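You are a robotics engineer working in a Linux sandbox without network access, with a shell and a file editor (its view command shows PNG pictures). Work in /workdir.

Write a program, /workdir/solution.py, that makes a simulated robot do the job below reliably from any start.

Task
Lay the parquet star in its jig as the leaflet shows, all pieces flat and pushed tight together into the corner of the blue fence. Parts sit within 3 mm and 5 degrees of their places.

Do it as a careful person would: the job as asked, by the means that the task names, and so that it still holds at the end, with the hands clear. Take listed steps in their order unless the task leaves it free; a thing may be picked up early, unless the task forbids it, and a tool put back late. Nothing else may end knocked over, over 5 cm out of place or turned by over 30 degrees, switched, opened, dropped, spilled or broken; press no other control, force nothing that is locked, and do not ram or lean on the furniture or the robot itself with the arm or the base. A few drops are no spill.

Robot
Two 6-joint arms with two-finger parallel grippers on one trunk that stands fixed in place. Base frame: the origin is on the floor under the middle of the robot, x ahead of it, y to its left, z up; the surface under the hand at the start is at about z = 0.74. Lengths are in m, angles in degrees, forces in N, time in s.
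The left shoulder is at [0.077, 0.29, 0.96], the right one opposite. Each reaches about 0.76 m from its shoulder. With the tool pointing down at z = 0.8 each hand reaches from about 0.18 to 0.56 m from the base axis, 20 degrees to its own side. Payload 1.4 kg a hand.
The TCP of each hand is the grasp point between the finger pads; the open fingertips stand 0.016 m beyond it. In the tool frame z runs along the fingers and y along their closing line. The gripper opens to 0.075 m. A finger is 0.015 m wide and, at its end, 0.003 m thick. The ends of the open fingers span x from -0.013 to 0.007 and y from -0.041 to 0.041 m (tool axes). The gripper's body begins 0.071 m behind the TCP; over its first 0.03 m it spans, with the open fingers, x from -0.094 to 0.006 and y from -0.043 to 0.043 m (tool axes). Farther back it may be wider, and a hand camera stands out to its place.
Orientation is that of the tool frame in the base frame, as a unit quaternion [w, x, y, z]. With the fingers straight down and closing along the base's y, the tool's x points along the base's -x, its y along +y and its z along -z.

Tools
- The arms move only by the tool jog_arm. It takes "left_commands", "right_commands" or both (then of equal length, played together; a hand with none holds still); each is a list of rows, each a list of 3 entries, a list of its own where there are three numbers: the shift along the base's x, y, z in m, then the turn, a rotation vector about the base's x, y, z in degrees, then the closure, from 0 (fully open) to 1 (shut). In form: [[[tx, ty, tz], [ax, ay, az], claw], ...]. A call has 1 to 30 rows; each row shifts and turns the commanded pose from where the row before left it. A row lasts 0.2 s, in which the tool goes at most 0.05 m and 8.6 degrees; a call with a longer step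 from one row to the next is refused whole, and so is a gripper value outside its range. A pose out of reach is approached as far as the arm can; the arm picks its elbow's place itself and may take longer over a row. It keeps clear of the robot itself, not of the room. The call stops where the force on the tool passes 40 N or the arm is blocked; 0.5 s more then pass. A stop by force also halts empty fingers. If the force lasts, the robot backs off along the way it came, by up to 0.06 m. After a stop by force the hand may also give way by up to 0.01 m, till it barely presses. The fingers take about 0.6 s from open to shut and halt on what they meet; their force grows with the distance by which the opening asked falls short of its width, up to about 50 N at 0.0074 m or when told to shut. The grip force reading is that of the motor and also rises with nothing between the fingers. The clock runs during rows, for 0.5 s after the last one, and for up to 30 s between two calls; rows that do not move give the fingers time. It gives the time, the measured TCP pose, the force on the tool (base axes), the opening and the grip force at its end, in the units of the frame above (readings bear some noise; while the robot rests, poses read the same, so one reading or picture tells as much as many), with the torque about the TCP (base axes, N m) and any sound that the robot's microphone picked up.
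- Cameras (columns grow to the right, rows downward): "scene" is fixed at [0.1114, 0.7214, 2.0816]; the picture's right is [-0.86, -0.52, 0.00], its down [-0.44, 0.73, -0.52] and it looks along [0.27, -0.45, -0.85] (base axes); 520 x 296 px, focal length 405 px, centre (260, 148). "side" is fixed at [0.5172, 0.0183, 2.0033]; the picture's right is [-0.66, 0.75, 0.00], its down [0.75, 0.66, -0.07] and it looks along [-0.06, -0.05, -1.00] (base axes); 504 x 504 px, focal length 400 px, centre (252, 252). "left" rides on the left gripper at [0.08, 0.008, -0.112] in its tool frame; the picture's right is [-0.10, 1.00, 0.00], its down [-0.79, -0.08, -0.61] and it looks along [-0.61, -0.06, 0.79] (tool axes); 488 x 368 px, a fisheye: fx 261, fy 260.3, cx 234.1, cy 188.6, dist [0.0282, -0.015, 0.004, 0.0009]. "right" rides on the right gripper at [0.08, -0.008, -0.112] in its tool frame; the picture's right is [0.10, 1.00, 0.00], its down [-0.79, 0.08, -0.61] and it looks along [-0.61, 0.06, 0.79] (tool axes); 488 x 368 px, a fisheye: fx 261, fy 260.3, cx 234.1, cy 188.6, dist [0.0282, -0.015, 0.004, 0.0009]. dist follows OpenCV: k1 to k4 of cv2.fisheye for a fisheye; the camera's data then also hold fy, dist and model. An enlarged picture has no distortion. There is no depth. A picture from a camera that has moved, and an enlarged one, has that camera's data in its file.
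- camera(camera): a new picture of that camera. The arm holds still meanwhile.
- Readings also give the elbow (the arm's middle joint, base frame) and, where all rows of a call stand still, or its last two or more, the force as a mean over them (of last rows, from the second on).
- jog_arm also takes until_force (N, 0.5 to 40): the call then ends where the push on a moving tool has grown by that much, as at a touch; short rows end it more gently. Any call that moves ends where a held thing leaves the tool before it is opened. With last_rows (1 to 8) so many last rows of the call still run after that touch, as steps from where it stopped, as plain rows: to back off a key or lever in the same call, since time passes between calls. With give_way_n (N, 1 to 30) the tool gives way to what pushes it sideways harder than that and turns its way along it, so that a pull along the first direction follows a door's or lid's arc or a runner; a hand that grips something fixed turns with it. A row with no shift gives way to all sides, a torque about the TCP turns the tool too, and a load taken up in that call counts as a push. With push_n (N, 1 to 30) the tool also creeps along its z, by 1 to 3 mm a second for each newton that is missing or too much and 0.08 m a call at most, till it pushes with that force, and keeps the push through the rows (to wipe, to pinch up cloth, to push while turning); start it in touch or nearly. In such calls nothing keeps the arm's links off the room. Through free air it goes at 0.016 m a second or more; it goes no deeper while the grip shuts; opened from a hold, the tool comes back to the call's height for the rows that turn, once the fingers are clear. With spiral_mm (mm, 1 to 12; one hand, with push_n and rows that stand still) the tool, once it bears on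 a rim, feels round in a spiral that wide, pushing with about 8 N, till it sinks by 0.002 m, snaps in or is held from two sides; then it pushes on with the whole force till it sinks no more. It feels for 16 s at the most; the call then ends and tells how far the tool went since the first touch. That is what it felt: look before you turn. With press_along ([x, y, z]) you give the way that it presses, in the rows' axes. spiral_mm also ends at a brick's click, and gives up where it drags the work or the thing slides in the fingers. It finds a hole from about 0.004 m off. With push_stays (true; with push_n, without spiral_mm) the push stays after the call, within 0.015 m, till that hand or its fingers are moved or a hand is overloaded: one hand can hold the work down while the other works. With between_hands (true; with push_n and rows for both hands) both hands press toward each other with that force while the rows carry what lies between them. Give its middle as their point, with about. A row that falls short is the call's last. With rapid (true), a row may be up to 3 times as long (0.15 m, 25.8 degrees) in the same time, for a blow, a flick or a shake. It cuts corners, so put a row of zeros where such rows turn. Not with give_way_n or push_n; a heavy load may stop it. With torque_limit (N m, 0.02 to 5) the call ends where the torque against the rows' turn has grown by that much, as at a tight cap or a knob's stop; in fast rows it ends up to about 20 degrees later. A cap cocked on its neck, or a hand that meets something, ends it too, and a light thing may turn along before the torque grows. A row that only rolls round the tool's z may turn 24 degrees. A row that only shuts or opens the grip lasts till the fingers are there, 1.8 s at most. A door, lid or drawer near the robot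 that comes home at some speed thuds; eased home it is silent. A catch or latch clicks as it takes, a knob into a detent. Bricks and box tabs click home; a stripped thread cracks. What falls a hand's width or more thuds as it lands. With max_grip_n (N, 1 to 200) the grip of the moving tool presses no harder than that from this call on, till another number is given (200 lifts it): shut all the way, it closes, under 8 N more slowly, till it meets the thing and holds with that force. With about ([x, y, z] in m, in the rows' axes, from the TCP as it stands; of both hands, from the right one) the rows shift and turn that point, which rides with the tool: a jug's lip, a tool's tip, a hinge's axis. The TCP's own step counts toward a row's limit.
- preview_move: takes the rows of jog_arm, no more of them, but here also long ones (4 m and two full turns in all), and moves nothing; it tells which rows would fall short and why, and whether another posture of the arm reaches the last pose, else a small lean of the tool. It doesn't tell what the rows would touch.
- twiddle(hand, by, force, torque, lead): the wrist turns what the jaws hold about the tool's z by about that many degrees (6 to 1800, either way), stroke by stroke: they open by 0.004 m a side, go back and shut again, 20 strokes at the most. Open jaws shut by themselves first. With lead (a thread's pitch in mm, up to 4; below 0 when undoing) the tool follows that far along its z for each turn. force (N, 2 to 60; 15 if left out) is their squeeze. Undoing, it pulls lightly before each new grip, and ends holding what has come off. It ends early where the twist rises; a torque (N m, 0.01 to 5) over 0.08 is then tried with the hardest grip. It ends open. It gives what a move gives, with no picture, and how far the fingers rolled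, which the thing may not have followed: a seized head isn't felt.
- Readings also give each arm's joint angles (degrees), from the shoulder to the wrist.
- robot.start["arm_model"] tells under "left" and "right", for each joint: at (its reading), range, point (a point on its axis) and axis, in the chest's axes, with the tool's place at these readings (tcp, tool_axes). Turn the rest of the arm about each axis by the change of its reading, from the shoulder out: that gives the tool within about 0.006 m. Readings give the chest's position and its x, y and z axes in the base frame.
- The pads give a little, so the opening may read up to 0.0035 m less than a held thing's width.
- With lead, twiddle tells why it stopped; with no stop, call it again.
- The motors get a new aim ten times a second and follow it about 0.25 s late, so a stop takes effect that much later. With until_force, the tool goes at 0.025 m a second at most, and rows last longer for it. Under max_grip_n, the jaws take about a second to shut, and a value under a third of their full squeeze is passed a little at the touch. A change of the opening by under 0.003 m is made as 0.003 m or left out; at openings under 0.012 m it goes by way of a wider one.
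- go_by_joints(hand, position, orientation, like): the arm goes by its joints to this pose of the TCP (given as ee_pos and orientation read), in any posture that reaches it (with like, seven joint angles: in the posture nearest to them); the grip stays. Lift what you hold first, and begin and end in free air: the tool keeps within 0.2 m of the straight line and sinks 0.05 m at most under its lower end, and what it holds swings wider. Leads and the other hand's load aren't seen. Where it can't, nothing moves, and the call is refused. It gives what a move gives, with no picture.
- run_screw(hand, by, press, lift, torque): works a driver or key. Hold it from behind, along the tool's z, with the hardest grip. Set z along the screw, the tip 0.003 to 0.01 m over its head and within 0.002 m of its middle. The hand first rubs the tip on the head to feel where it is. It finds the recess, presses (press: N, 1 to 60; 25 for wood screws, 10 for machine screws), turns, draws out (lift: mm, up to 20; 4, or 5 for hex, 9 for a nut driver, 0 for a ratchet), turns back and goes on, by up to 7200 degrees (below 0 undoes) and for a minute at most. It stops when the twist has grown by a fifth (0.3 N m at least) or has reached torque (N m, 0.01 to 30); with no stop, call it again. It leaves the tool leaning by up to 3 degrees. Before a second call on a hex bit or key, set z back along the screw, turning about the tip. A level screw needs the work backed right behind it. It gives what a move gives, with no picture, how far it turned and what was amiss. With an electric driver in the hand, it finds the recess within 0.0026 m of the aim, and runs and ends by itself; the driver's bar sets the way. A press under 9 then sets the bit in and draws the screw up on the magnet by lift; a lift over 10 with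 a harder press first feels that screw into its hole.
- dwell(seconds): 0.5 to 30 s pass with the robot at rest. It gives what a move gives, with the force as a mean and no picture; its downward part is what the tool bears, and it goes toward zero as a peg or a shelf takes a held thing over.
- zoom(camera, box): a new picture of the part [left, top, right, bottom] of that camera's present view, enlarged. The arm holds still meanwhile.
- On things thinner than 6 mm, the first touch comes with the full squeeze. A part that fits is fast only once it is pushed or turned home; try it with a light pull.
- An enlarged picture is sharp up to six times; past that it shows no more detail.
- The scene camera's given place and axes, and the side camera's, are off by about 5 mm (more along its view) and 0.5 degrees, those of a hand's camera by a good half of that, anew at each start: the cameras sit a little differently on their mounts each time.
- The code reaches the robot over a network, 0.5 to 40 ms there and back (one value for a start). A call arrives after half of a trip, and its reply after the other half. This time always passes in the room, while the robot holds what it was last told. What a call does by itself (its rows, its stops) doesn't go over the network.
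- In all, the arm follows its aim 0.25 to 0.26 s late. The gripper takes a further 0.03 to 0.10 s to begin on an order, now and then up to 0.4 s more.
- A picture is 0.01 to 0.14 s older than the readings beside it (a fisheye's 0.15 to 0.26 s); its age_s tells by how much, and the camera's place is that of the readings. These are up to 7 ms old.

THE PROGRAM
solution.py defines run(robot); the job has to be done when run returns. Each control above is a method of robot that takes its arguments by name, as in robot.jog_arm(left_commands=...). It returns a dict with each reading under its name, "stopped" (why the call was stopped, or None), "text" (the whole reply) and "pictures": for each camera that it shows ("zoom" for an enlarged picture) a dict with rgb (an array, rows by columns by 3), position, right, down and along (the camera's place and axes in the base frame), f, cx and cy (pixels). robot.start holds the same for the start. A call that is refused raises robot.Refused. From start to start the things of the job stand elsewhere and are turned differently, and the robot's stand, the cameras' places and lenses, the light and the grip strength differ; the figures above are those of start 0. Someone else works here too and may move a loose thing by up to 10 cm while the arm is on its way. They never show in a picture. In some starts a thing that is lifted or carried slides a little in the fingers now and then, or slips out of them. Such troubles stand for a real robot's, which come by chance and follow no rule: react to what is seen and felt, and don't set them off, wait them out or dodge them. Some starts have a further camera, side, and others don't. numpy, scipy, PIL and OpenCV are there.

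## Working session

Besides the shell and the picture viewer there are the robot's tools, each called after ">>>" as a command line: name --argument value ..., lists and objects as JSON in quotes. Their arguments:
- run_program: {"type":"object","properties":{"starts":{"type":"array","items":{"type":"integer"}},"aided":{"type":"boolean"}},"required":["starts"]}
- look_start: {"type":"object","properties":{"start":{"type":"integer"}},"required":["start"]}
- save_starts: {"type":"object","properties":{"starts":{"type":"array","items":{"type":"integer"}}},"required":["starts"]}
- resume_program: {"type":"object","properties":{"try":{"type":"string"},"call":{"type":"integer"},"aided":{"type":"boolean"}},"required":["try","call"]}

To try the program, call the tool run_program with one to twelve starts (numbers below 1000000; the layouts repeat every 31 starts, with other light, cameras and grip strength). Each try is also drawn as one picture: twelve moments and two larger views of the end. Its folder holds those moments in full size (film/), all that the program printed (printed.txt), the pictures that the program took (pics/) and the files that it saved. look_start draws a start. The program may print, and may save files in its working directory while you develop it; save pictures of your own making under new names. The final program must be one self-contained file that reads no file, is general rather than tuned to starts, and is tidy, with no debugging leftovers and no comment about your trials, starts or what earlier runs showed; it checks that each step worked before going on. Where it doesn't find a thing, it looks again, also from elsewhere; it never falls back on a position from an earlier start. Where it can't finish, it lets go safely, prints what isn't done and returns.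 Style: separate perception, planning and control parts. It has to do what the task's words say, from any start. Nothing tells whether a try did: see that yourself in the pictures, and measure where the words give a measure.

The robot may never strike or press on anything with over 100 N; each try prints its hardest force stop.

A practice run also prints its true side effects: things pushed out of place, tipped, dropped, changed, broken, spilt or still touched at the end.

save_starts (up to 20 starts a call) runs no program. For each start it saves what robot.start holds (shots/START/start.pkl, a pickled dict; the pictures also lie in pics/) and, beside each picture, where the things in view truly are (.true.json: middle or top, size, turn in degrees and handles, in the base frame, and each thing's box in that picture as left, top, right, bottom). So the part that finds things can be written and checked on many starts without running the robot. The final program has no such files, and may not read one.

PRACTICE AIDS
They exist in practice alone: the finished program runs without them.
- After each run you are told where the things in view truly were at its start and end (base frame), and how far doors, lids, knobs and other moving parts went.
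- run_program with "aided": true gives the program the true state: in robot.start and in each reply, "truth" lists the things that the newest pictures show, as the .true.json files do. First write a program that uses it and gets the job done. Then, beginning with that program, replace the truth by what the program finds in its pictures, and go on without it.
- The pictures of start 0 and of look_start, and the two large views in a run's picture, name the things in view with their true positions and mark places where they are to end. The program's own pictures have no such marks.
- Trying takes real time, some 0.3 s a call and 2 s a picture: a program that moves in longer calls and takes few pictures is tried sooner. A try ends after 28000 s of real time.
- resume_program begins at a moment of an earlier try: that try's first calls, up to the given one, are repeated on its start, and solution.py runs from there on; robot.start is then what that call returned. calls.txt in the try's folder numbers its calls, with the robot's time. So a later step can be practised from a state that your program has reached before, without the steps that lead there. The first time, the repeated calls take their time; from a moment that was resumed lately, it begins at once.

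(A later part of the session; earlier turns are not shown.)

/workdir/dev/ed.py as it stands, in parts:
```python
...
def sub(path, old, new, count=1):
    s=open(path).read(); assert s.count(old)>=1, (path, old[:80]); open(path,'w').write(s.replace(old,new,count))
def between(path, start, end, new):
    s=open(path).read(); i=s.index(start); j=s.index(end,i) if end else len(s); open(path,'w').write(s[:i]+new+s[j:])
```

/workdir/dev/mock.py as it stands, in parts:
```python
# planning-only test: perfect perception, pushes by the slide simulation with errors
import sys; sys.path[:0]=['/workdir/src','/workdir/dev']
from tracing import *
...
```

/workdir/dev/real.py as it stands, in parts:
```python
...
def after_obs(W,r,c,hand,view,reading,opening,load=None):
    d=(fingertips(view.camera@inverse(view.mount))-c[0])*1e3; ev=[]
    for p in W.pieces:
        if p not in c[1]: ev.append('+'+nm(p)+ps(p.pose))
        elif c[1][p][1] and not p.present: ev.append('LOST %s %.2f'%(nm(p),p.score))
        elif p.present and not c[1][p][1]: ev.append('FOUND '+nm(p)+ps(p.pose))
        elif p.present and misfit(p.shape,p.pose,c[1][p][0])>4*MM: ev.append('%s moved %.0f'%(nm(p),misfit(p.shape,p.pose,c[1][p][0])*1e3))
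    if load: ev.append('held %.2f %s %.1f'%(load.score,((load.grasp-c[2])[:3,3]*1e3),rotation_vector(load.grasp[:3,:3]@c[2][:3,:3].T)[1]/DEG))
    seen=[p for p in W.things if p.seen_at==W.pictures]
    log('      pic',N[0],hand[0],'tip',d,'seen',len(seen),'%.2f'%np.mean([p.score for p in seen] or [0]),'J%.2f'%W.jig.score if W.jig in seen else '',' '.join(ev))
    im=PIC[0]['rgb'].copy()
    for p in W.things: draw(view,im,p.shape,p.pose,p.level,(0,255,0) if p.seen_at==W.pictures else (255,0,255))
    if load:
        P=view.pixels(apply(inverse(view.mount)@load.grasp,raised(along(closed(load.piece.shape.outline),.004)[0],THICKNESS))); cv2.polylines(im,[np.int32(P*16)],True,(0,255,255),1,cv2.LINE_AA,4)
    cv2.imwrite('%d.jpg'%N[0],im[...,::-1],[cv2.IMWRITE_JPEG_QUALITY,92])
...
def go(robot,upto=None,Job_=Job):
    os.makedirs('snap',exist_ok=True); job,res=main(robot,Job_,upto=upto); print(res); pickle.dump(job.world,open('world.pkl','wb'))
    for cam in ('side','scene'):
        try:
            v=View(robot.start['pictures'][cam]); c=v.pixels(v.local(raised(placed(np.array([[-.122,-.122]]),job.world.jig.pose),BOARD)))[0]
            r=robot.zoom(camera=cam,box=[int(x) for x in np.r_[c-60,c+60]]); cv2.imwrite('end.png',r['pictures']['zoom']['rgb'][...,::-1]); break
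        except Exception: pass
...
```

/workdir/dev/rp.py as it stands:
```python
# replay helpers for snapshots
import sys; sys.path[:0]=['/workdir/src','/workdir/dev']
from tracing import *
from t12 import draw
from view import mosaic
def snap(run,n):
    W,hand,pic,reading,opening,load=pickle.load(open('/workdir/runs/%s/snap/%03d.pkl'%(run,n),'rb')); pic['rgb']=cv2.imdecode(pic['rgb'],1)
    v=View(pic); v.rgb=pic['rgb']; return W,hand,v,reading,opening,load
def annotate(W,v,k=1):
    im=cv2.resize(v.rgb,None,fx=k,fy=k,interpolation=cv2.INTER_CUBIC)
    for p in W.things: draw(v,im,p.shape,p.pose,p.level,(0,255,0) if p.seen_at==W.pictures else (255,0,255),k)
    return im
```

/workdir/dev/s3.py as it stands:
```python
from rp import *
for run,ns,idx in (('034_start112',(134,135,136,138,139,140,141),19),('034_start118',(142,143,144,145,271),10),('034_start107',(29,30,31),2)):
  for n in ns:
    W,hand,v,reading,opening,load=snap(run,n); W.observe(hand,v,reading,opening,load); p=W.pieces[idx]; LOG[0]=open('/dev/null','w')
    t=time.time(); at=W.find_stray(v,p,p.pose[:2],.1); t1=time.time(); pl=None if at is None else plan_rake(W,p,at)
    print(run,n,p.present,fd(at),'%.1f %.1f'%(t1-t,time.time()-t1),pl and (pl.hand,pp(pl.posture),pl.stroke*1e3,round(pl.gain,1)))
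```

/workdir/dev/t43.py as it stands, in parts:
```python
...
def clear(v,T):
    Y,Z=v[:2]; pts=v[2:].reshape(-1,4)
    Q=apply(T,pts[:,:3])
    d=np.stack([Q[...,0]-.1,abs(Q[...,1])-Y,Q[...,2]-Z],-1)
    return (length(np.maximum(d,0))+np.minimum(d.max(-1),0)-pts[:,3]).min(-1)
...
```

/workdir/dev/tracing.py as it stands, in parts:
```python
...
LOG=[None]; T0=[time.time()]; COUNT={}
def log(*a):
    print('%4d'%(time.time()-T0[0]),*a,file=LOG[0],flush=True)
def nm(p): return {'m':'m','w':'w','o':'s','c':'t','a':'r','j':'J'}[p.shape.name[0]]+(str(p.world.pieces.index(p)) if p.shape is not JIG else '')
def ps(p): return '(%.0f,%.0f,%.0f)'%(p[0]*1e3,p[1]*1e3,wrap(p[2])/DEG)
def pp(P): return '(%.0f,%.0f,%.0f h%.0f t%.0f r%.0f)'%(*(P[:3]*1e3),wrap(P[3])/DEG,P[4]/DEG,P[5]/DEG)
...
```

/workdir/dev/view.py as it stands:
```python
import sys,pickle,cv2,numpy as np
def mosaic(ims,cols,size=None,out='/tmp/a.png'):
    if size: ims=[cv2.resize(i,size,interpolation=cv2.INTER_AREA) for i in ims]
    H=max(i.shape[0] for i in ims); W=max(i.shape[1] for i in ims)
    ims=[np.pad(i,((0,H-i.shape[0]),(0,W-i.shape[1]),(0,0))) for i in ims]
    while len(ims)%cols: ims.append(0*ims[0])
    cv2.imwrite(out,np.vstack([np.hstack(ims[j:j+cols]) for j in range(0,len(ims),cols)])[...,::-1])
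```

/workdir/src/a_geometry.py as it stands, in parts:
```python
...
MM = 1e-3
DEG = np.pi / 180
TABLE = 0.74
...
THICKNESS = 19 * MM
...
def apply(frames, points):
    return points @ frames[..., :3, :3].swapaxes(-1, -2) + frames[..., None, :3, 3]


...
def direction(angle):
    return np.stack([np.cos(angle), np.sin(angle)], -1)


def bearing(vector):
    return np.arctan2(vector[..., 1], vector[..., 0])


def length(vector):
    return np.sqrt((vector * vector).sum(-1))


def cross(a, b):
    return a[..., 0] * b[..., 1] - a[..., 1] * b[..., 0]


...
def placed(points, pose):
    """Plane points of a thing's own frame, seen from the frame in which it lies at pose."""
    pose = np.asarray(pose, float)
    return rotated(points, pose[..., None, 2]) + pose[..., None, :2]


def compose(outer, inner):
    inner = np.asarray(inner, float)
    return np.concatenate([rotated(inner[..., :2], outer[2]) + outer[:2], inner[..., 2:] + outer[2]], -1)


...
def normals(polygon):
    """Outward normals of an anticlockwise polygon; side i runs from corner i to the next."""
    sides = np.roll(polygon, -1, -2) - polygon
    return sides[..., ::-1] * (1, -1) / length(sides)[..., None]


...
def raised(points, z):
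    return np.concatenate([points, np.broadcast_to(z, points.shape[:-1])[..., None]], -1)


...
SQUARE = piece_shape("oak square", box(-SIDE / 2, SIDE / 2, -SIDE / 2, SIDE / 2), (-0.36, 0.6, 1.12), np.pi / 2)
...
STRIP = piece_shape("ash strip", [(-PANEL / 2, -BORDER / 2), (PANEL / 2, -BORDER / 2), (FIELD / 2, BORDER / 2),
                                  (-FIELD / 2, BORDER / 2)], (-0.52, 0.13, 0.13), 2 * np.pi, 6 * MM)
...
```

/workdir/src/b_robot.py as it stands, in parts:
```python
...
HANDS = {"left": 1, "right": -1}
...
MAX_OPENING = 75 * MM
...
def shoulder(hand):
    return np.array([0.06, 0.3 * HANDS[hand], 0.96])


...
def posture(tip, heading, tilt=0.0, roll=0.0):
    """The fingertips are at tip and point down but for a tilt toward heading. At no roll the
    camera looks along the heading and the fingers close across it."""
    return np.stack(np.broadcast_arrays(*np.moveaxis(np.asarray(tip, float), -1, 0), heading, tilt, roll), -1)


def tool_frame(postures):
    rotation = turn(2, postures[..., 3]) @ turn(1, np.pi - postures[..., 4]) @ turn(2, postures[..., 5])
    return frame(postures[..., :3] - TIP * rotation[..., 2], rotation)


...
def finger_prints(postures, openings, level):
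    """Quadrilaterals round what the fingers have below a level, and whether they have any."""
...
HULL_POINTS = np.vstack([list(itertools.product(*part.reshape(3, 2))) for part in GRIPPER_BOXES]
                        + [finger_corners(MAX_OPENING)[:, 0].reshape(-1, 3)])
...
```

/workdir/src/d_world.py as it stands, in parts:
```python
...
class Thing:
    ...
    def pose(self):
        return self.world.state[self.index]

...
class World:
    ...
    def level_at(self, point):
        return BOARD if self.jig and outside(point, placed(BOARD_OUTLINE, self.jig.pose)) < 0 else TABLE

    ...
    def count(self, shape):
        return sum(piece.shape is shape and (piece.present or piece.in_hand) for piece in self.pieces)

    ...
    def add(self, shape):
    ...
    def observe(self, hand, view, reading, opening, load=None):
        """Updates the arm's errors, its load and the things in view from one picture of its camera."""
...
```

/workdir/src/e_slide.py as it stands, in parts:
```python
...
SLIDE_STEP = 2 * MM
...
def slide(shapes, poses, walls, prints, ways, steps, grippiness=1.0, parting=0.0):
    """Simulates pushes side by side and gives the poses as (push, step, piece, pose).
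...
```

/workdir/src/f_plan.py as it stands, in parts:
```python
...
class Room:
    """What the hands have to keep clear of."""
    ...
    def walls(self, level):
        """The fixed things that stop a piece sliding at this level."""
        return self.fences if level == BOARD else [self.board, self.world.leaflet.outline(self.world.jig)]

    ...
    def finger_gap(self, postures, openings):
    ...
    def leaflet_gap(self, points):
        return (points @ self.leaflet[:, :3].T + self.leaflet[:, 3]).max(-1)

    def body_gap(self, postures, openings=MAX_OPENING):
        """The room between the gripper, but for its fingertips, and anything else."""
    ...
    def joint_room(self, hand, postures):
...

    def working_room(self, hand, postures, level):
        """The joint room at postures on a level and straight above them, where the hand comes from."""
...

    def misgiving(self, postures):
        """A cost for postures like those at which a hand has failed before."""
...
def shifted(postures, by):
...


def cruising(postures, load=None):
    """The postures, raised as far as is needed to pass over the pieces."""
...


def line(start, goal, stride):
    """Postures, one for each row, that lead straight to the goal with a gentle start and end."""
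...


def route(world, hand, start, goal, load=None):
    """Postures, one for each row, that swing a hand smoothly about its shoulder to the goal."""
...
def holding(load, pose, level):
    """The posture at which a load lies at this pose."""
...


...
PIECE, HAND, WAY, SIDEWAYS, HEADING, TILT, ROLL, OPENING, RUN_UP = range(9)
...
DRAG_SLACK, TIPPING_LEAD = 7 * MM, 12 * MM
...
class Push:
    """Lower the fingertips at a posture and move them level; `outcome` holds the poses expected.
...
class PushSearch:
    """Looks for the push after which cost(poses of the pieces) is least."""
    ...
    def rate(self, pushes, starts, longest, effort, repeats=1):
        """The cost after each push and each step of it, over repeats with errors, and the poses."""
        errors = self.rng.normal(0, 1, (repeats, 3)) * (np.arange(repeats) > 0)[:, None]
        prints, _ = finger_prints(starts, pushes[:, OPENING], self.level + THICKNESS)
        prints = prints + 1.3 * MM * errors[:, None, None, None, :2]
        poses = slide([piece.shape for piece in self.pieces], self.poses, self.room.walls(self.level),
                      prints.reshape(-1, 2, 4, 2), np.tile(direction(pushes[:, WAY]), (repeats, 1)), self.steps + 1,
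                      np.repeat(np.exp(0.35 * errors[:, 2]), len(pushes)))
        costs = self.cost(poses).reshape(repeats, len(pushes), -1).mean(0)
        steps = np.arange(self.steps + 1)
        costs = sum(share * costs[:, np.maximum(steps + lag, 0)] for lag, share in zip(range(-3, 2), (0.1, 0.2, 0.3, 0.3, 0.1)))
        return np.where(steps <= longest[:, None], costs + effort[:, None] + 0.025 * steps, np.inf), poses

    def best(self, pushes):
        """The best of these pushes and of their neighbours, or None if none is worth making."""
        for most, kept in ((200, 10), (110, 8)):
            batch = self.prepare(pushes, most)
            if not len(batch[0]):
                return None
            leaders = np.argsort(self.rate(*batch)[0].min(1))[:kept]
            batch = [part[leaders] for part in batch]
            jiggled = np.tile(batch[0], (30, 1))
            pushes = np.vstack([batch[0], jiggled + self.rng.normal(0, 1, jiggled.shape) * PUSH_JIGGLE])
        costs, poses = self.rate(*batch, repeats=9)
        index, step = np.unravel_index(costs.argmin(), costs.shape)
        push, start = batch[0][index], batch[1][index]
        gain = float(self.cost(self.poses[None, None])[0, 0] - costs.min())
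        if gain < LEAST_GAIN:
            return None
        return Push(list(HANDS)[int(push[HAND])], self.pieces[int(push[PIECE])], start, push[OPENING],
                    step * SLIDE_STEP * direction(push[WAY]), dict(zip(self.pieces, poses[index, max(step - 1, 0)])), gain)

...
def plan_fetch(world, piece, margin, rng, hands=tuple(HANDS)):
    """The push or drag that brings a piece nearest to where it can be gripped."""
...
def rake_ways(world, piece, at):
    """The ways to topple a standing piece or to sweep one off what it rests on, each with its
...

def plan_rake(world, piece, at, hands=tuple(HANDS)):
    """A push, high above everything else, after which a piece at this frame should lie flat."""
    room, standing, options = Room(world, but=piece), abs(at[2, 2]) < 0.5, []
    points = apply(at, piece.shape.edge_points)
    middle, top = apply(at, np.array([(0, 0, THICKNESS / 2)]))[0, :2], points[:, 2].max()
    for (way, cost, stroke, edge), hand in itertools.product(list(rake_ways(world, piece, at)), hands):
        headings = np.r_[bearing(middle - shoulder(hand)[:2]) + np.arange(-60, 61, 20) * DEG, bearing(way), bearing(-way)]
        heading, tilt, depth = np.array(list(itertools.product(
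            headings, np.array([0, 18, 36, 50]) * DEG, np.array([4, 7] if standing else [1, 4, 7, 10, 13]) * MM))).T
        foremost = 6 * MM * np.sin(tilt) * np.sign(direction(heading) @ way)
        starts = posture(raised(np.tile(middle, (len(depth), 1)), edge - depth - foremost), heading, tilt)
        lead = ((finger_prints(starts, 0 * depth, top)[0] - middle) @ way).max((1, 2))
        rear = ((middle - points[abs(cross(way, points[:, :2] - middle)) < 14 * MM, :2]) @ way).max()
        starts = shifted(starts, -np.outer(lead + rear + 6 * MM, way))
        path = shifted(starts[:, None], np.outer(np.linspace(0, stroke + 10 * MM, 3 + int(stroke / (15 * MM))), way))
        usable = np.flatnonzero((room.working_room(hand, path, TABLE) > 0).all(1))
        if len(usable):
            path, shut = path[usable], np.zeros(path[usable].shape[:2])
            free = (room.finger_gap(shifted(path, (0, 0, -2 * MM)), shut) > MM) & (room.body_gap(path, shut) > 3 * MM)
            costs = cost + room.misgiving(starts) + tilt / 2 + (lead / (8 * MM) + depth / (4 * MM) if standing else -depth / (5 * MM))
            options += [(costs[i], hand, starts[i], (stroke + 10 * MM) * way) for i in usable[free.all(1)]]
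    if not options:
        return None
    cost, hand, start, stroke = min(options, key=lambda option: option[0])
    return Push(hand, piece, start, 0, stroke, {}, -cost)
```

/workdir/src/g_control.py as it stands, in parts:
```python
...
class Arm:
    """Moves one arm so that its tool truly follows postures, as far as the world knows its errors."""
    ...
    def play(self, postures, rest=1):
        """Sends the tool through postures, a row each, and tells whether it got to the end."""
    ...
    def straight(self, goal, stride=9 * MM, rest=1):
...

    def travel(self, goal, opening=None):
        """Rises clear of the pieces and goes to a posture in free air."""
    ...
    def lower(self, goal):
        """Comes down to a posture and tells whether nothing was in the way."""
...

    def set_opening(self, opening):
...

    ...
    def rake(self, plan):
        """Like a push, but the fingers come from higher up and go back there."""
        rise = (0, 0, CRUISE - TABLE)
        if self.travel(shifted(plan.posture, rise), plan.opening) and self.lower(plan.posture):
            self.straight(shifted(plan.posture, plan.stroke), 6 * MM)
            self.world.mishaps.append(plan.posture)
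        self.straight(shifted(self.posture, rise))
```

```bash
cd /workdir; cat > /tmp/e1.py <<'EOF'
import sys; sys.path.insert(0,'/workdir/dev')
from ed import *
between(F,'def plan_rake(world','    if not options:\n        return None\n    cost, hand, start, stroke','''def plan_rake(world, piece, at, hands=tuple(HANDS)):
    """A push, high above everything else, after which a piece at this frame should lie flat.

    A standing strip is too low to be pushed over, so it is dragged over by its top.
    """
    room, standing, options = Room(world, but=piece), abs(at[2, 2]) < 0.5, []
    drag, depths = standing and piece.shape is STRIP, np.array([8, 11] if standing else [1, 4, 7, 10, 13]) * MM
    points = apply(at, piece.shape.edge_points)
    middle, top = apply(at, np.array([(0, 0, THICKNESS / 2)]))[0, :2], points[:, 2].max()
    for (way, cost, stroke, edge), hand in itertools.product(list(rake_ways(world, piece, at)), hands):
        headings = np.r_[bearing(middle - shoulder(hand)[:2]) + np.arange(-60, 61, 20) * DEG, bearing(way), bearing(-way)]
        heading, tilt, depth = np.array(list(itertools.product(headings, np.array([0, 18, 36, 50]) * DEG, depths))).T
        foremost = 6 * MM * np.sin(tilt) * (-1 if drag else np.sign(direction(heading) @ way))
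        starts = posture(raised(np.tile(middle, (len(depth), 1)), edge - depth - foremost), heading, tilt)
        lead = ((finger_prints(starts, 0 * depth, top)[0] - middle) @ way).max((1, 2))
        rear = ((middle - points[abs(cross(way, points[:, :2] - middle)) < 14 * MM, :2]) @ way).max()
        on_top = 2 * MM * way + 5 * MM * (tilt[:, None] > 0) * direction(heading)
        starts = shifted(starts, on_top if drag else -np.outer(lead + rear + 6 * MM, way))
        path = shifted(starts[:, None], np.outer(np.linspace(0, stroke + 10 * MM, 3 + int(stroke / (15 * MM))), way))
        usable = np.flatnonzero((room.working_room(hand, path, TABLE) > 0).all(1))
        if len(usable):
            path, shut = path[usable], np.zeros(path[usable].shape[:2])
            free = (room.finger_gap(shifted(path, (0, 0, -2 * MM)), shut) > MM) & (room.body_gap(path, shut) > 3 * MM)
            costs = cost + room.misgiving(starts) + tilt / 2 + (lead / (8 * MM) + depth / (4 * MM) if standing else -depth / (5 * MM))
            options += [(costs[i], hand, starts[i], (stroke + 10 * MM) * way) for i in usable[free.all(1)]]
''')
sub(F,"return Push(hand, piece, start, 0, stroke, {}, -cost)","return Push(hand, piece, start, 0, stroke, {}, -cost, drag)")
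sub(G,'''        if self.travel(shifted(plan.posture, rise), plan.opening) and self.lower(plan.posture):
''','''        come_down = self.straight if plan.drag else self.lower
        if self.travel(shifted(plan.posture, rise), plan.opening) and come_down(plan.posture):
''')
sub(F,'''        prints = prints + 1.3 * MM * errors[:, None, None, None, :2]
        poses = slide([piece.shape for piece in self.pieces], self.poses, self.room.walls(self.level),
                      prints.reshape(-1, 2, 4, 2), np.tile(''','''        erring = prints + 1.3 * MM * errors[:, None, None, None, :2]
        poses = slide([piece.shape for piece in self.pieces], self.poses, self.room.walls(self.level),
                      erring.reshape(-1, 2, 4, 2), np.tile(''')
sub(F,'''        return np.where(steps <= longest[:, None], costs + effort[:, None] + 0.025 * steps, np.inf), poses
''','''        costs += effort[:, None] + 0.025 * steps + self.tipping(pushes, prints, poses)[:, steps]
        return np.where(steps <= longest[:, None], costs, np.inf), poses

    def tipping(self, pushes, prints, poses):
        """A cost for the steps in which an overhanging finger bears on a mere corner, which may tip the piece."""
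        piece, across = pushes[:, PIECE].astype(int), direction(pushes[:, WAY] + np.pi / 2)[:, None]
        outlines = np.array([piece.shape.outline for piece in self.pieces])[piece, None]
        corners = (placed(outlines, poses[np.arange(len(pushes)), :, piece]) * across[:, None]).sum(-1)
        fingers = (prints.reshape(-1, 1, 8, 2) * across[:, None]).sum(-1)
        bite = np.minimum(fingers.max(2) - corners.min(2), corners.max(2) - fingers.min(2))
        overhang = -pushes[:, [TILT]] * np.cos(pushes[:, [WAY]] - pushes[:, [HEADING]])
        return np.interp(overhang, (20 * DEG, 35 * DEG), (0, 1.5)) * np.cumsum(bite < 1.5 * TIPPING_LEAD, 1)
''')
EOF
python /tmp/e1.py; cat dev/ed.py; sed -n 376,400p runs/034_start112/log.txt | cut -c1-200
```

```text
A,B,C,D,E,F,G,H=['/workdir/src/'+n for n in 'a_geometry.py b_robot.py c_vision.py d_world.py e_slide.py f_plan.py g_control.py h_job.py'.split()]
def sub(path, old, new, count=1):
    s=open(path).read(); assert s.count(old)>=1, (path, old[:80]); open(path,'w').write(s.replace(old,new,count))
def between(path, start, end, new):
    s=open(path).read(); i=s.index(start); j=s.index(end,i) if end else len(s); open(path,'w').write(s[:i]+new+s[j:])
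1086 fetch ['t19']
1088 DRAG left t19 (735,392,-86) (752,411,761 h24 t48 r-90) open 0 by [-27. -16.] gain 13.5 expect (714,380,-86)
1092       pic 133 l tip [0.49 1.27 0.68] seen 2 0.81  
1095     stroke lag [12.24  3.81 10.99] F [5.6 2.2 1. ]
1099       pic 134 l tip [-0.96 -0.03  0.21] seen 2 0.73  t19 moved 5
1099    pushed (716,376,-85) miss [ 1.43 -4.33] 1.7 | 
1099 fetch ['t19']
1105 PUSH left t19 (716,376,-85) (730,418,750 h3 t49 r34) open 0 by [-61. -57.] gain 64.3 expect (700,343,-32)
1107     lower True [-0.64  0.58 -3.55] F [-6.  -2.   2.4]
1109     stroke lag [5.82 2.85 0.98] F [ 5.1  1.3 -0.9]
1114       pic 135 l tip [ 0.13 -0.16 -0.07] seen 1 0.64  r4 moved 5
1117       pic 136 l tip [ 1.39  5.71 -2.26] seen 2 0.61  r4 moved 7 t19 moved 31
1119       pic 137 l tip [-0.93 -5.82  1.63] seen 11 0.83 J0.76 r4 moved 6 LOST t19 0.62
1119    pushed (677,336,-75) miss [-23.08  -6.39] -43.3 | 
1119 fetch ['t19']
1127       pic 138 l tip [-0.25  2.48  0.29] seen 6 0.70 J0.81 t19 moved 8
1130 PUSH left t19 (675,334,-90) (687,364,750 h-45 t50 r0) open 0 by [-65. -53.] gain 63.0 expect (638,288,-54)
1132     lower True [-0.38  0.34 -2.6 ] F [-4.9 -2.1  1.6]
1134     stroke lag [ 6.6   1.18 -0.01] F [4.7 1.9 0.1]
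1139       pic 139 l tip [-0.1  -0.33  0.22] seen 10 0.81 J0.74 r4 moved 11 t19 moved 31
1139    pushed (613,287,-92) miss [-25.22  -0.27] -37.7 | 
1139 fetch ['t19']
1142 PUSH left t19 (613,287,-92) (623,328,748 h-20 t27 r0) open 0 by [-25. -50.] gain 31.6 expect (609,254,-61)
1144     lower True [ 0.51  1.43 -1.75] F [-2.9 -1.1  1.6]
1145     stroke lag [ 6.87  8.86 -1.96] F [5.6 2.9 0.3]
```

```bash
cd /workdir/dev; cat > s4.py <<'EOF'
from rp import *
import f_plan
LOG[0]=open('/dev/null','w')
W,hand,v,reading,opening,load=snap('034_start112',134); W.observe(hand,v,reading,opening,load); p=W.pieces[19]
orig=PushSearch.tipping
for on in (0,1):
    PushSearch.tipping=orig if on else (lambda s,a,b,c:orig(s,a,b,c)*0)
    for seed in range(4):
        t=time.time(); pl=plan_fetch(W,p,.03,np.random.default_rng(seed))
        print(on,ps(p.pose),'DRAG' if pl.drag else 'PUSH',pp(pl.posture),'open %.0f'%(pl.opening*1e3),(pl.stroke*1e3).round(),'gain %.1f'%pl.gain,ps(pl.outcome[p]),'%.1fs'%(time.time()-t))
EOF
python s4.py; python s3.py
```

```text
0 (716,376,-85) PUSH (735,341,750 h30 t52 r0) open 0 [-69.  47.] gain 62.1 (693,408,-137) 1.3s
0 (716,376,-85) PUSH (727,413,750 h-14 t48 r0) open 0 [-69. -49.] gain 63.9 (701,352,-33) 1.2s
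0 (716,376,-85) PUSH (718,416,750 h-26 t50 r0) open 0 [-53. -66.] gain 65.3 (703,340,-27) 1.2s
0 (716,376,-85) PUSH (731,338,750 h21 t48 r0) open 0 [-70.  47.] gain 64.3 (698,402,-141) 1.1s
1 (716,376,-85) PUSH (754,394,750 h9 t49 r-29) open 0 [-73. -42.] gain 57.2 (648,339,-101) 1.2s
1 (716,376,-85) PUSH (715,330,750 h32 t44 r0) open 0 [-60.  58.] gain 60.6 (703,402,-138) 1.2s
1 (716,376,-85) PUSH (716,417,750 h-24 t48 r0) open 0 [-57. -62.] gain 65.4 (704,346,-28) 1.3s
1 (716,376,-85) PUSH (726,335,750 h24 t53 r0) open 0 [-60.  58.] gain 63.0 (700,409,-144) 1.3s
034_start112 134 True None 0.5 0.0 None
034_start112 135 True (667,331,z12 n0.00) 0.4 0.0 ('left', '(701,338,773 h12 t36 r0)', array([-43.95,  -9.66]), np.float64(-9.8))
034_start112 136 True (667,337,z12 n-0.01) 0.4 0.0 ('left', '(701,344,773 h11 t36 r0)', array([-44.15,  -8.72]), np.float64(-9.8))
034_start112 138 True (666,331,z12 n0.00) 0.3 0.0 ('left', '(700,338,773 h12 t36 r0)', array([-44.06,  -9.16]), np.float64(-9.8))
034_start112 139 True (600,287,z12 n0.00) 0.4 0.0 ('left', '(590,288,766 h59 t36 r0)', array([44.76, -4.69]), np.float64(-3.8))
034_start112 140 True (588,253,z12 n0.02) 0.4 0.0 ('left', '(577,254,766 h55 t36 r0)', array([44.8 , -4.27]), np.float64(-7.1))
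034_start112 141 False (589,254,z12 n0.01) 0.3 0.0 ('left', '(578,255,766 h55 t36 r0)', array([44.7 , -5.18]), np.float64(-6.9))
034_start118 142 True None 3.1 0.0 None
034_start118 143 False (589,-317,z13 n-0.01) 3.4 0.0 ('right', '(599,-320,763 h-62 t36 r0)', array([-43.66, -10.92]), np.float64(-4.1))
034_start118 144 False (590,-316,z14 n-0.01) 3.3 0.0 ('right', '(599,-318,763 h-61 t36 r0)', array([-43.63, -11.01]), np.float64(-4.1))
034_start118 145 False (590,-322,z15 n-0.00) 3.5 0.0 ('right', '(605,-322,764 h-42 t36 r0)', array([43.6 , 11.14]), np.float64(-3.8))
034_start118 271 True (591,-311,z13 n-0.01) 3.5 0.0 ('right', '(601,-314,762 h-61 t36 r0)', array([-43.7 , -10.75]), np.float64(-4.1))
034_start107 29 False None 3.5 0.0 None
034_start107 30 False None 3.6 0.0 None
034_start107 31 False None 3.1 0.0 None
```

```bash
cd /workdir/dev; cat > /tmp/e1.py <<'EOF'
import sys; sys.path.insert(0,'/workdir/dev')
from ed import *
between(F,'    def tipping(self','    def best(self, pushes)','''    def tipping(self, pushes, prints, poses):
        """A cost for the steps in which an overhanging finger bears near a sharp corner, which may tip the piece."""
        piece = pushes[:, PIECE].astype(int)
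        stout = np.array([np.inf if piece.shape is SQUARE else piece.shape.radius - 17 * MM for piece in self.pieces])
        middles = poses[np.arange(len(pushes)), :, piece, :2]
        moving = length(np.diff(middles, axis=1)) > 0.1 * MM
        middles = middles - SLIDE_STEP * np.arange(middles.shape[1])[:, None] * direction(pushes[:, [WAY]])
        levers = ((middles[:, 1:, None, None] - prints[:, None]) * normals(prints)[:, None]).sum(-1).max(-1).min(-1)
        overhang = -pushes[:, [TILT]] * np.cos(pushes[:, [WAY]] - pushes[:, [HEADING]])
        return np.interp(overhang, (15 * DEG, 30 * DEG), (0, 1.5)) * np.cumsum(moving & (levers > stout[piece, None]), 1)

''')
sub(F,"self.tipping(pushes, prints, poses)[:, steps]","self.tipping(pushes, prints, poses)")
EOF
python /tmp/e1.py; python s4.py
```

```text
0 (716,376,-85) PUSH (735,341,750 h30 t52 r0) open 0 [-69.  47.] gain 62.1 (693,408,-137) 1.3s
0 (716,376,-85) PUSH (727,413,750 h-14 t48 r0) open 0 [-69. -49.] gain 63.9 (701,352,-33) 1.3s
0 (716,376,-85) PUSH (718,416,750 h-26 t50 r0) open 0 [-53. -66.] gain 65.3 (703,340,-27) 1.3s
0 (716,376,-85) PUSH (731,338,750 h21 t48 r0) open 0 [-70.  47.] gain 64.3 (698,402,-141) 1.3s
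1 (716,376,-85) PUSH (731,338,750 h30 t51 r0) open 0 [-60.  59.] gain 58.8 (695,416,-139) 1.2s
1 (716,376,-85) PUSH (750,400,750 h13 t50 r-13) open 0 [-66. -53.] gain 54.5 (654,332,-101) 1.3s
1 (716,376,-85) PUSH (712,418,750 h-23 t47 r0) open 0 [-52. -66.] gain 64.6 (706,345,-26) 1.3s
1 (716,376,-85) PUSH (721,333,750 h26 t50 r0) open 0 [-48.  69.] gain 55.8 (705,417,-145) 1.2s
```

```bash
cd /workdir/dev; cat > /tmp/e1.py <<'EOF'
import sys; sys.path.insert(0,'/workdir/dev')
from ed import *
sub(F,'''        overhang = -pushes[:, [TILT]] * np.cos(pushes[:, [WAY]] - pushes[:, [HEADING]])
        return np.interp(overhang, (15 * DEG, 30 * DEG), (0, 1.5)) *''','''        overhang = pushes[:, [TILT]] * (np.cos(pushes[:, [WAY]] - pushes[:, [HEADING]]) < 0.2)
        return np.interp(overhang, (28 * DEG, 42 * DEG), (0, 1.5)) *''')
EOF
python /tmp/e1.py; python s4.py | tail -4
cat > butter.py <<'EOF'
# development only: lets pieces fall on purpose, to practise the recovery
from real import *
RNG=np.random.default_rng(1); P=[0.6]; DROPPED=set(); TILTED=[0.4]
orig=Arm.put_down
def put_down(a,goal):
    p=a.load.piece
    if id(p) in DROPPED or RNG.random()>P[0]: return orig(a,goal)
    DROPPED.add(id(p)); W=a.world; pose=compose(W.jig.pose,goal)
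    end=cruising(holding(a.load,pose,W.level_at(pose[:2])),a.load); top=cruising(a.posture,a.load)
    path=route(W,a.hand,top,end,a.load); d=np.cumsum(length(np.diff(path[:,:2],axis=0,prepend=path[:1,:2])))
    k=max(1,int(np.searchsorted(d,RNG.random()*d[-1]))); a.play(np.vstack([line(a.posture,top,12*MM),path[:k]]),0); how='level'
    if RNG.random()<TILTED[0] or (p.shape is STRIP and RNG.random()<.5):
        here=a.posture; az=bearing(here[:2]-shoulder(a.hand)[:2]); room=Room(W)
        g=cruising(posture(here[:3],az,70*DEG,90*DEG*(p.shape is STRIP)),a.load)
        way=cruising(line(here,g,9*MM),a.load)
        if room.joint_room(a.hand,way).min()>0 and room.leaflet_gap(apply(tool_frame(way),np.vstack([HULL_POINTS,a.load.corners]))).min()>.01:
            a.play(way,0); how='tilted'
    log('BUTTER',how,nm(p),pp(a.posture)); count('butter')
    a.set_opening(MAX_OPENING); a.straight(shifted(a.posture,(0,0,.03))); a.set_opening(0)
    if how=='tilted': a.straight(a.posture*(1,1,1,1,0,0)+(0,0,.02,0,.3,0))
    return False
Arm.put_down=put_down
def go2(robot,p=.6,tilted=.4):
    global RNG
    RNG=np.random.default_rng(int(robot.start['pictures']['left']['rgb'].sum())%100000); P[0]=p; TILTED[0]=tilted; DROPPED.clear(); go(robot)
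EOF
cat > /workdir/solution.py <<'EOF'
import sys; sys.path[:0]=['/workdir/dev','/workdir/src']
import butter
def run(robot): butter.go2(robot,.5,.35)
EOF
python -c "import butter"
```

```text
1 (716,376,-85) PUSH (754,394,750 h9 t49 r-29) open 0 [-73. -42.] gain 57.2 (648,339,-101) 1.2s
1 (716,376,-85) PUSH (751,399,750 h5 t49 r-13) open 0 [-67. -50.] gain 53.9 (654,333,-101) 1.3s
1 (716,376,-85) PUSH (766,384,750 h-9 t52 r32) open 0 [-72. -43.] gain 59.8 (651,343,-103) 1.3s
1 (716,376,-85) PUSH (738,412,750 h10 t50 r-40) open 0 [-44. -72.] gain 52.9 (699,318,-41) 1.2s
Traceback (most recent call last):
  File "<string>", line 1, in <module>
    import butter
  File "/workdir/dev/butter.py", line 2, in <module>
    from real import *
  File "/workdir/dev/real.py", line 2, in <module>
    from tracing import *
  File "/workdir/dev/tracing.py", line 3, in <module>
    import h_job as H
ModuleNotFoundError: No module named 'h_job'
```

```bash
cd /workdir; python -c "import solution; print('ok')"
```

```text
ok
```

>>> run_program --starts '[102,104,106,109]'

```text
start 102: the program ran to its end; ended at 2730 s after 1084 calls; force stops 0; side effects: none; picture: runs/036_start102/film.png
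truly, at the start (base frame, m): maple diamond middle [0.217, 0.041, 0.749], turned 65.0 degrees; walnut diamond middle [0.23, -0.316, 0.749], turned -93.0 degrees; maple diamond middle [0.429, 0.18, 0.749], turned -120.0 degrees; walnut diamond middle [0.398, -0.38, 0.749], turned -180.0 degrees; maple diamond middle [0.349, -0.474, 0.749], turned 33.0 degrees; walnut diamond middle [0.269, 0.375, 0.749], turned -2.0 degrees; maple diamond middle [0.439, -0.474, 0.749], turned 90.0 degrees; walnut diamond middle [0.348, 0.272, 0.749], turned -90.0 degrees; oak square middle [0.241, -0.062, 0.749], turned 175.0 degrees; cherry triangle middle [0.45, 0.281, 0.749], turned -164.0 degrees; ash border strip middle [0.527, 0.217, 0.749], turned -91.0 degrees; oak square middle [0.344, -0.302, 0.749], turned -100.0 degrees; cherry triangle middle [0.316, -0.61, 0.749], turned 128.0 degrees; ash border strip middle [0.507, -0.418, 0.749], turned -95.0 degrees; oak square middle [0.257, 0.21, 0.749], turned 59.0 degrees; cherry triangle middle [0.44, 0.378, 0.749], turned -47.0 degrees
truly, at the end (base frame, m): maple diamond middle [0.374, -0.118, 0.761], turned 22.0 degrees; walnut diamond middle [0.402, -0.145, 0.761], turned -113.0 degrees; maple diamond middle [0.44, -0.145, 0.761], turned -68.0 degrees; walnut diamond middle [0.441, -0.052, 0.761], turned -113.0 degrees; maple diamond middle [0.468, -0.079, 0.761], turned 22.0 degrees; walnut diamond middle [0.375, -0.079, 0.761], turned -22.0 degrees; maple diamond middle [0.402, -0.052, 0.761], turned 112.0 degrees; walnut diamond middle [0.468, -0.118, 0.761], turned 157.0 degrees; oak square middle [0.487, -0.164, 0.761], turned -90.0 degrees; cherry triangle middle [0.495, -0.099, 0.761], turned 90.0 degrees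; ash border strip middle [0.421, 0.008, 0.761], turned 180.0 degrees; oak square middle [0.487, -0.033, 0.761], turned 180.0 degrees; cherry triangle middle [0.421, -0.172, 0.761], turned 0.0 degrees; ash border strip middle [0.528, -0.099, 0.761], turned 90.0 degrees; oak square middle [0.355, -0.033, 0.761], turned 0.0 degrees; cherry triangle middle [0.421, -0.025, 0.761], turned 180.0 degrees
DONE {'search': 1, 'carry': 37, 'butter': 12, 'seek': 15, 'rake': 9, 'push': 51, 'fetch': 6} cpu 283 max err 1.7

start 104: the program ran to its end; ended at 3221 s after 1310 calls; force stops 2, the hardest at 40 N; side effects: none; picture: runs/036_start104/film.png
truly, at the start (base frame, m): maple diamond middle [0.403, 0.166, 0.749], turned -154.0 degrees; walnut diamond middle [0.287, -0.291, 0.749], turned 100.0 degrees; maple diamond middle [0.289, 0.075, 0.749], turned -67.0 degrees; walnut diamond middle [0.29, -0.154, 0.749], turned -98.0 degrees; maple diamond middle [0.29, -0.414, 0.749], turned -95.0 degrees; walnut diamond middle [0.264, 0.353, 0.749], turned -129.0 degrees; maple diamond middle [0.393, -0.353, 0.749], turned -78.0 degrees; walnut diamond middle [0.43, 0.293, 0.749], turned -12.0 degrees; oak square middle [0.478, 0.421, 0.749], turned 139.0 degrees; cherry triangle middle [0.648, 0.343, 0.749], turned 163.0 degrees; ash border strip middle [0.564, 0.244, 0.749], turned -85.0 degrees; oak square middle [0.48, -0.254, 0.749], turned -98.0 degrees; cherry triangle middle [0.562, -0.526, 0.749], turned 171.0 degrees; ash border strip middle [0.564, -0.342, 0.749], turned -89.0 degrees; oak square middle [0.291, 0.193, 0.749], turned -162.0 degrees; cherry triangle middle [0.367, 0.451, 0.749], turned -59.0 degrees
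truly, at the end (base frame, m): maple diamond middle [0.424, -0.068, 0.761], turned -158.0 degrees; walnut diamond middle [0.518, -0.068, 0.761], turned -22.0 degrees; maple diamond middle [0.49, -0.095, 0.761], turned -67.0 degrees; walnut diamond middle [0.491, -0.002, 0.761], turned -112.0 degrees; maple diamond middle [0.452, -0.002, 0.761], turned -67.0 degrees; walnut diamond middle [0.452, -0.095, 0.761], turned -113.0 degrees; maple diamond middle [0.518, -0.029, 0.761], turned 22.0 degrees; walnut diamond middle [0.419, -0.029, 0.761], turned -22.0 degrees; oak square middle [0.405, 0.017, 0.761], turned 0.0 degrees; cherry triangle middle [0.391, -0.048, 0.761], turned -90.0 degrees; ash border strip middle [0.471, 0.058, 0.761], turned -180.0 degrees; oak square middle [0.537, 0.017, 0.761], turned 180.0 degrees; cherry triangle middle [0.471, 0.025, 0.761], turned -180.0 degrees; ash border strip middle [0.578, -0.049, 0.761], turned 90.0 degrees; oak square middle [0.537, -0.114, 0.761], turned 90.0 degrees; cherry triangle middle [0.471, -0.123, 0.761], turned 0.0 degrees
UNFINISHED a ash strip is nowhere to be seen {'carry': 33, 'butter': 11, 'seek': 17, 'rake': 6, 'push': 42, 'fetch': 9, 'search': 6} cpu 436 max err 5.3

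start 106: the program ran to its end; ended at 1353 s after 584 calls; force stops 0; side effects: none; picture: runs/036_start106/film.png
truly, at the start (base frame, m): maple diamond middle [0.268, 0.165, 0.749], turned -52.0 degrees; walnut diamond middle [0.294, -0.115, 0.749], turned -119.0 degrees; maple diamond middle [0.359, 0.273, 0.749], turned -91.0 degrees; walnut diamond middle [0.432, -0.146, 0.749], turned 8.0 degrees; maple diamond middle [0.354, -0.245, 0.749], turned 52.0 degrees; walnut diamond middle [0.426, 0.51, 0.749], turned 88.0 degrees; maple diamond middle [0.382, -0.409, 0.749], turned -101.0 degrees; walnut diamond middle [0.311, 0.411, 0.749], turned -96.0 degrees; oak square middle [0.483, 0.245, 0.749], turned -98.0 degrees; cherry triangle middle [0.439, 0.419, 0.749], turned -1.0 degrees; ash border strip middle [0.568, 0.35, 0.749], turned -89.0 degrees; oak square middle [0.717, -0.279, 0.749], turned 117.0 degrees; cherry triangle middle [0.489, -0.348, 0.749], turned 161.0 degrees; ash border strip middle [0.575, -0.278, 0.749], turned -88.0 degrees; oak square middle [0.487, 0.338, 0.749], turned -176.0 degrees; cherry triangle middle [0.545, 0.546, 0.749], turned 92.0 degrees
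truly, at the end (base frame, m): maple diamond middle [0.268, 0.165, 0.749], turned -52.0 degrees; walnut diamond middle [0.284, -0.097, 0.749], turned -123.0 degrees; maple diamond middle [0.516, 0.068, 0.761], turned -157.0 degrees; walnut diamond middle [0.491, 0.097, 0.761], turned 68.0 degrees; maple diamond middle [0.354, -0.245, 0.749], turned 52.0 degrees; walnut diamond middle [0.452, 0.115, 0.761], turned -157.0 degrees; maple diamond middle [0.382, -0.409, 0.749], turned -101.0 degrees; walnut diamond middle [0.471, 0.262, 0.757], turned 166.0 degrees; oak square middle [0.503, 0.214, 0.762], turned -90.0 degrees; cherry triangle middle [0.545, 0.05, 0.761], turned 90.0 degrees; ash border strip middle [0.578, 0.05, 0.761], turned 90.0 degrees; oak square middle [0.717, -0.279, 0.749], turned 117.0 degrees; cherry triangle middle [0.531, -0.283, 0.749], turned -154.0 degrees; ash border strip middle [0.471, 0.158, 0.761], turned -180.0 degrees; oak square middle [0.537, 0.117, 0.761], turned 90.0 degrees; cherry triangle middle [0.545, 0.546, 0.749], turned 92.0 degrees
UNFINISHED piece 7 of 20 (walnut diamond) could not be laid {'carry': 21, 'push': 24, 'butter': 9, 'seek': 14, 'rake': 4, 'fetch': 13, 'anew': 1} cpu 172 max err 2.7

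start 109: the program ran to its end; ended at 2334 s after 1023 calls; force stops 0; side effects: none; picture: runs/036_start109/film.png
truly, at the start (base frame, m): maple diamond middle [0.288, 0.273, 0.749], turned 29.0 degrees; walnut diamond middle [0.324, -0.171, 0.749], turned 88.0 degrees; maple diamond middle [0.394, 0.269, 0.749], turned -71.0 degrees; walnut diamond middle [0.399, -0.205, 0.749], turned -85.0 degrees; maple diamond middle [0.389, -0.464, 0.749], turned -107.0 degrees; walnut diamond middle [0.598, 0.567, 0.749], turned 57.0 degrees; maple diamond middle [0.48, -0.444, 0.749], turned 104.0 degrees; walnut diamond middle [0.362, 0.39, 0.749], turned -115.0 degrees; oak square middle [0.484, 0.269, 0.749], turned -104.0 degrees; cherry triangle middle [0.474, 0.464, 0.749], turned 63.0 degrees; ash border strip middle [0.57, 0.376, 0.749], turned -87.0 degrees; oak square middle [0.476, -0.168, 0.749], turned -167.0 degrees; cherry triangle middle [0.753, -0.223, 0.749], turned -61.0 degrees; ash border strip middle [0.565, -0.255, 0.749], turned -90.0 degrees; oak square middle [0.485, 0.354, 0.749], turned -110.0 degrees; cherry triangle middle [0.385, 0.573, 0.749], turned -22.0 degrees
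truly, at the end (base frame, m): 
UNFINISHED a walnut diamond is nowhere to be seen {'carry': 24, 'butter': 8, 'push': 24, 'seek': 17, 'rake': 7, 'search': 5} cpu 261 max err 1.9
```

```bash
cd /workdir; for s in 102 109; do echo "== $s"; grep -E "BUTTER|STRAY|RAKE|raked|sought|STOPPED|ANEW|SEARCH|lower False|picked False|UNFIN" runs/036_start$s/log.txt | cut -c1-130; done
```

```text
== 102
  39 SEARCH, have 19
  90 BUTTER tilted r12 (505,-434,823 h-17 t70 r90)
 106       STRAY r12 (529,-453,z14 n-0.01)
 110       STRAY r12 (529,-452,z14 n-0.00)
 110 RAKE right r12 (537,-458,762 h-78 t18 r0) by [-45.   7.] cost 3.9
 114    raked True
 114    sought False (493,-447,-98)
 119    sought True (517,-449,-98)
 156 BUTTER tilted r3 (419,-5,823 h-40 t70 r90)
 172       STRAY r3 (446,-31,z33 n-0.03)
 179       STRAY r3 (446,-31,z33 n-0.04)
 179 RAKE right r3 (454,-32,780 h54 t18 r0) by [-33.  31.] cost 11.7
 183    raked True
 183    sought False (420,-7,47)
 188       STRAY r3 (438,-22,z19 n1.00)
 200       STRAY r3 (438,-22,z20 n1.00)
 202 RAKE left r3 (459,56,768 h-100 t0 r0) by [-18. -68.] cost -1.1
 207    raked True
 207    sought False (423,-76,47)
 216       STRAY r3 (438,-49,z18 n1.00)
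 222       STRAY r3 (438,-50,z18 n1.00)
 223 RAKE right r3 (438,-1,765 h-27 t0 r0) by [ -0. -40.] cost -1.9
 227    raked True
 227    sought False (438,-82,47)
 230    sought True (441,-74,46)
 316 BUTTER level t17 (506,-212,793 h-86 t0 r0)
 328       STRAY t17 (475,-248,z30 n0.00)
 331       STRAY t17 (475,-251,z30 n-0.02)
 331 RAKE right t17 (464,-250,776 h67 t36 r0) by [45. -3.] cost 10.9
 335    raked True
 335    sought False (511,-253,-95)
 338       STRAY t17 (511,-257,z16 n0.93)
 343       STRAY t17 (511,-257,z13 n0.91)
 344 RAKE right t17 (519,-224,764 h-35 t0 r0) by [ -9. -34.] cost -2.0
 348    raked True
 348    sought False (504,-284,41)
 351    sought True (504,-285,36)
 422 BUTTER level t4 (465,362,792 h-49 t12 r0)
 480 BUTTER level m13 (444,-465,794 h-62 t12 r0)
 513 BUTTER level w6 (371,257,794 h-70 t35 r0)
 526     lower False [ 6.   -9.77  9.65] F [ 0.1 -0.8  4.2]
 530     lower False [  5.35 -10.15   8.36] F [ 0.5 -0.2  5.7]
 609 BUTTER level m0 (444,63,794 h-76 t12 r0)
 619       STRAY m0 (462,75,z20 n-0.01)
 623       STRAY m0 (462,79,z20 n0.02)
 623 RAKE left m0 (433,80,771 h-89 t0 r0) by [45. -1.] cost 6.0
 626    raked True
 626    sought False (498,78,89)
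 628    sought True (478,75,107)
 718 BUTTER level w9 (311,355,796 h-28 t12 r0)
 825 BUTTER level m5 (286,-20,795 h26 t-15 r0)
 835       STRAY m5 (248,-4,z20 n-0.00)
 837       STRAY m5 (246,-6,z21 n-0.01)
 837 RAKE right m5 (269,-25,772 h36 t0 r0) by [-34.  30.] cost 3.5
 840    raked True
 840    sought False (219,18,-131)
 842       STRAY m5 (226,14,z20 n-0.00)
 849       STRAY m5 (226,15,z21 n-0.00)
 849 RAKE left m5 (244,-11,772 h0 t0 r0) by [-26.  37.] cost 4.9
 852    raked True
 852    sought False (205,44,-144)
 858    sought True (218,31,50)
 895 BUTTER level w18 (274,-310,794 h57 t-15 r0)
 917 BUTTER level s19 (246,-214,793 h22 t-15 r0)
 994 BUTTER level t11 (470,-228,798 h67 t45 r0)
1006    sought True (473,-304,-46)
== 109
  48 BUTTER level r2 (573,300,796 h48 t35 r0)
 261 BUTTER level w7 (448,203,792 h44 t12 r0)
 274       STRAY w7 (450,202,z27 n0.99)
 278       STRAY w7 (450,201,z27 n0.99)
 280 RAKE left w7 (468,170,776 h-74 t0 r0) by [-32.  56.] cost -1.2
 284    raked True
 284    sought False (424,246,-111)
 286       STRAY w7 (401,240,z20 n-0.00)
 290       STRAY w7 (421,238,z19 n0.01)
 290 RAKE left w7 (431,233,770 h51 t0 r0) by [-40.  21.] cost 3.5
 294    raked True
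 294    sought False (390,255,63)
 297    sought True (389,260,40)
 305 BUTTER level w18 (441,-67,793 h57 t12 r0)
 368 BUTTER level m16 (462,-365,792 h60 t24 r0)
 381 BUTTER level m8 (392,176,791 h-9 t12 r0)
 399       STRAY m8 (397,175,z32 n1.00)
 403       STRAY m8 (398,174,z33 n1.00)
 404 RAKE left m8 (418,209,779 h-80 t0 r0) by [-35. -61.] cost -1.1
 408    raked True
 408    sought False (370,125,-49)
 411    sought True (329,118,157)
 525 BUTTER level s5 (434,175,790 h-57 t12 r0)
 537       STRAY s5 (435,186,z28 n0.93)
 542       STRAY s5 (436,187,z29 n0.92)
 543 RAKE left s5 (423,143,786 h-16 t0 r0) by [16. 58.] cost -1.4
 547    raked True
 547    sought False (448,233,-147)
 557       STRAY s5 (435,219,z13 n0.91)
 561       STRAY s5 (403,218,z27 n0.05)
 561 RAKE left s5 (392,214,787 h-73 t0 r0) by [43. 14.] cost 6.5
 565    raked True
 565    sought False (438,229,108)
 567       STRAY s5 (432,220,z15 n0.94)
 572       STRAY s5 (432,220,z16 n0.90)
 573 RAKE left s5 (393,202,757 h-12 t36 r0) by [26. 15.] cost -1.8
 576    raked True
 576    sought False (453,232,107)
 590    sought False (453,232,107)
 602 BUTTER tilted s11 (454,-7,839 h37 t70 r0)
 608       STRAY s11 (482,-6,z23 n0.93)
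 610       STRAY s11 (482,-7,z23 n0.93)
 614       STRAY s11 (483,-6,z23 n0.92)
 615 RAKE right s11 (523,-30,779 h-25 t18 r0) by [-17.  10.] cost -2.2
 618    raked True
 618    sought False (469,2,-103)
 620    sought True (469,-1,75)
 758 BUTTER tilted w3 (561,143,839 h-17 t70 r0)
 775       STRAY w3 (563,142,z30 n1.00)
 779    raked False
 783    sought False (580,136,10)
 783 SEARCH, have 19
 868    sought False (579,137,10)
 871 SEARCH, have 19
 957    sought False (580,136,10)
 957 SEARCH, have 19
1029       STRAY w3 (560,143,z31 n1.00)
1032    raked False
1034       STRAY w3 (577,139,z50 n0.01)
1036    raked False
1043    sought False (580,136,10)
1043 SEARCH, have 19
1129    sought False (580,135,10)
1129 SEARCH, have 19
1201       STRAY w3 (561,143,z31 n1.00)
1205    raked False
1213    sought False (580,135,10)
1213 UNFINISHED a walnut diamond is nowhere to be seen {'carry': 24, 'butter': 8, 'push': 24, 'seek': 17, 'rake': 7, 'search': 5} 
```

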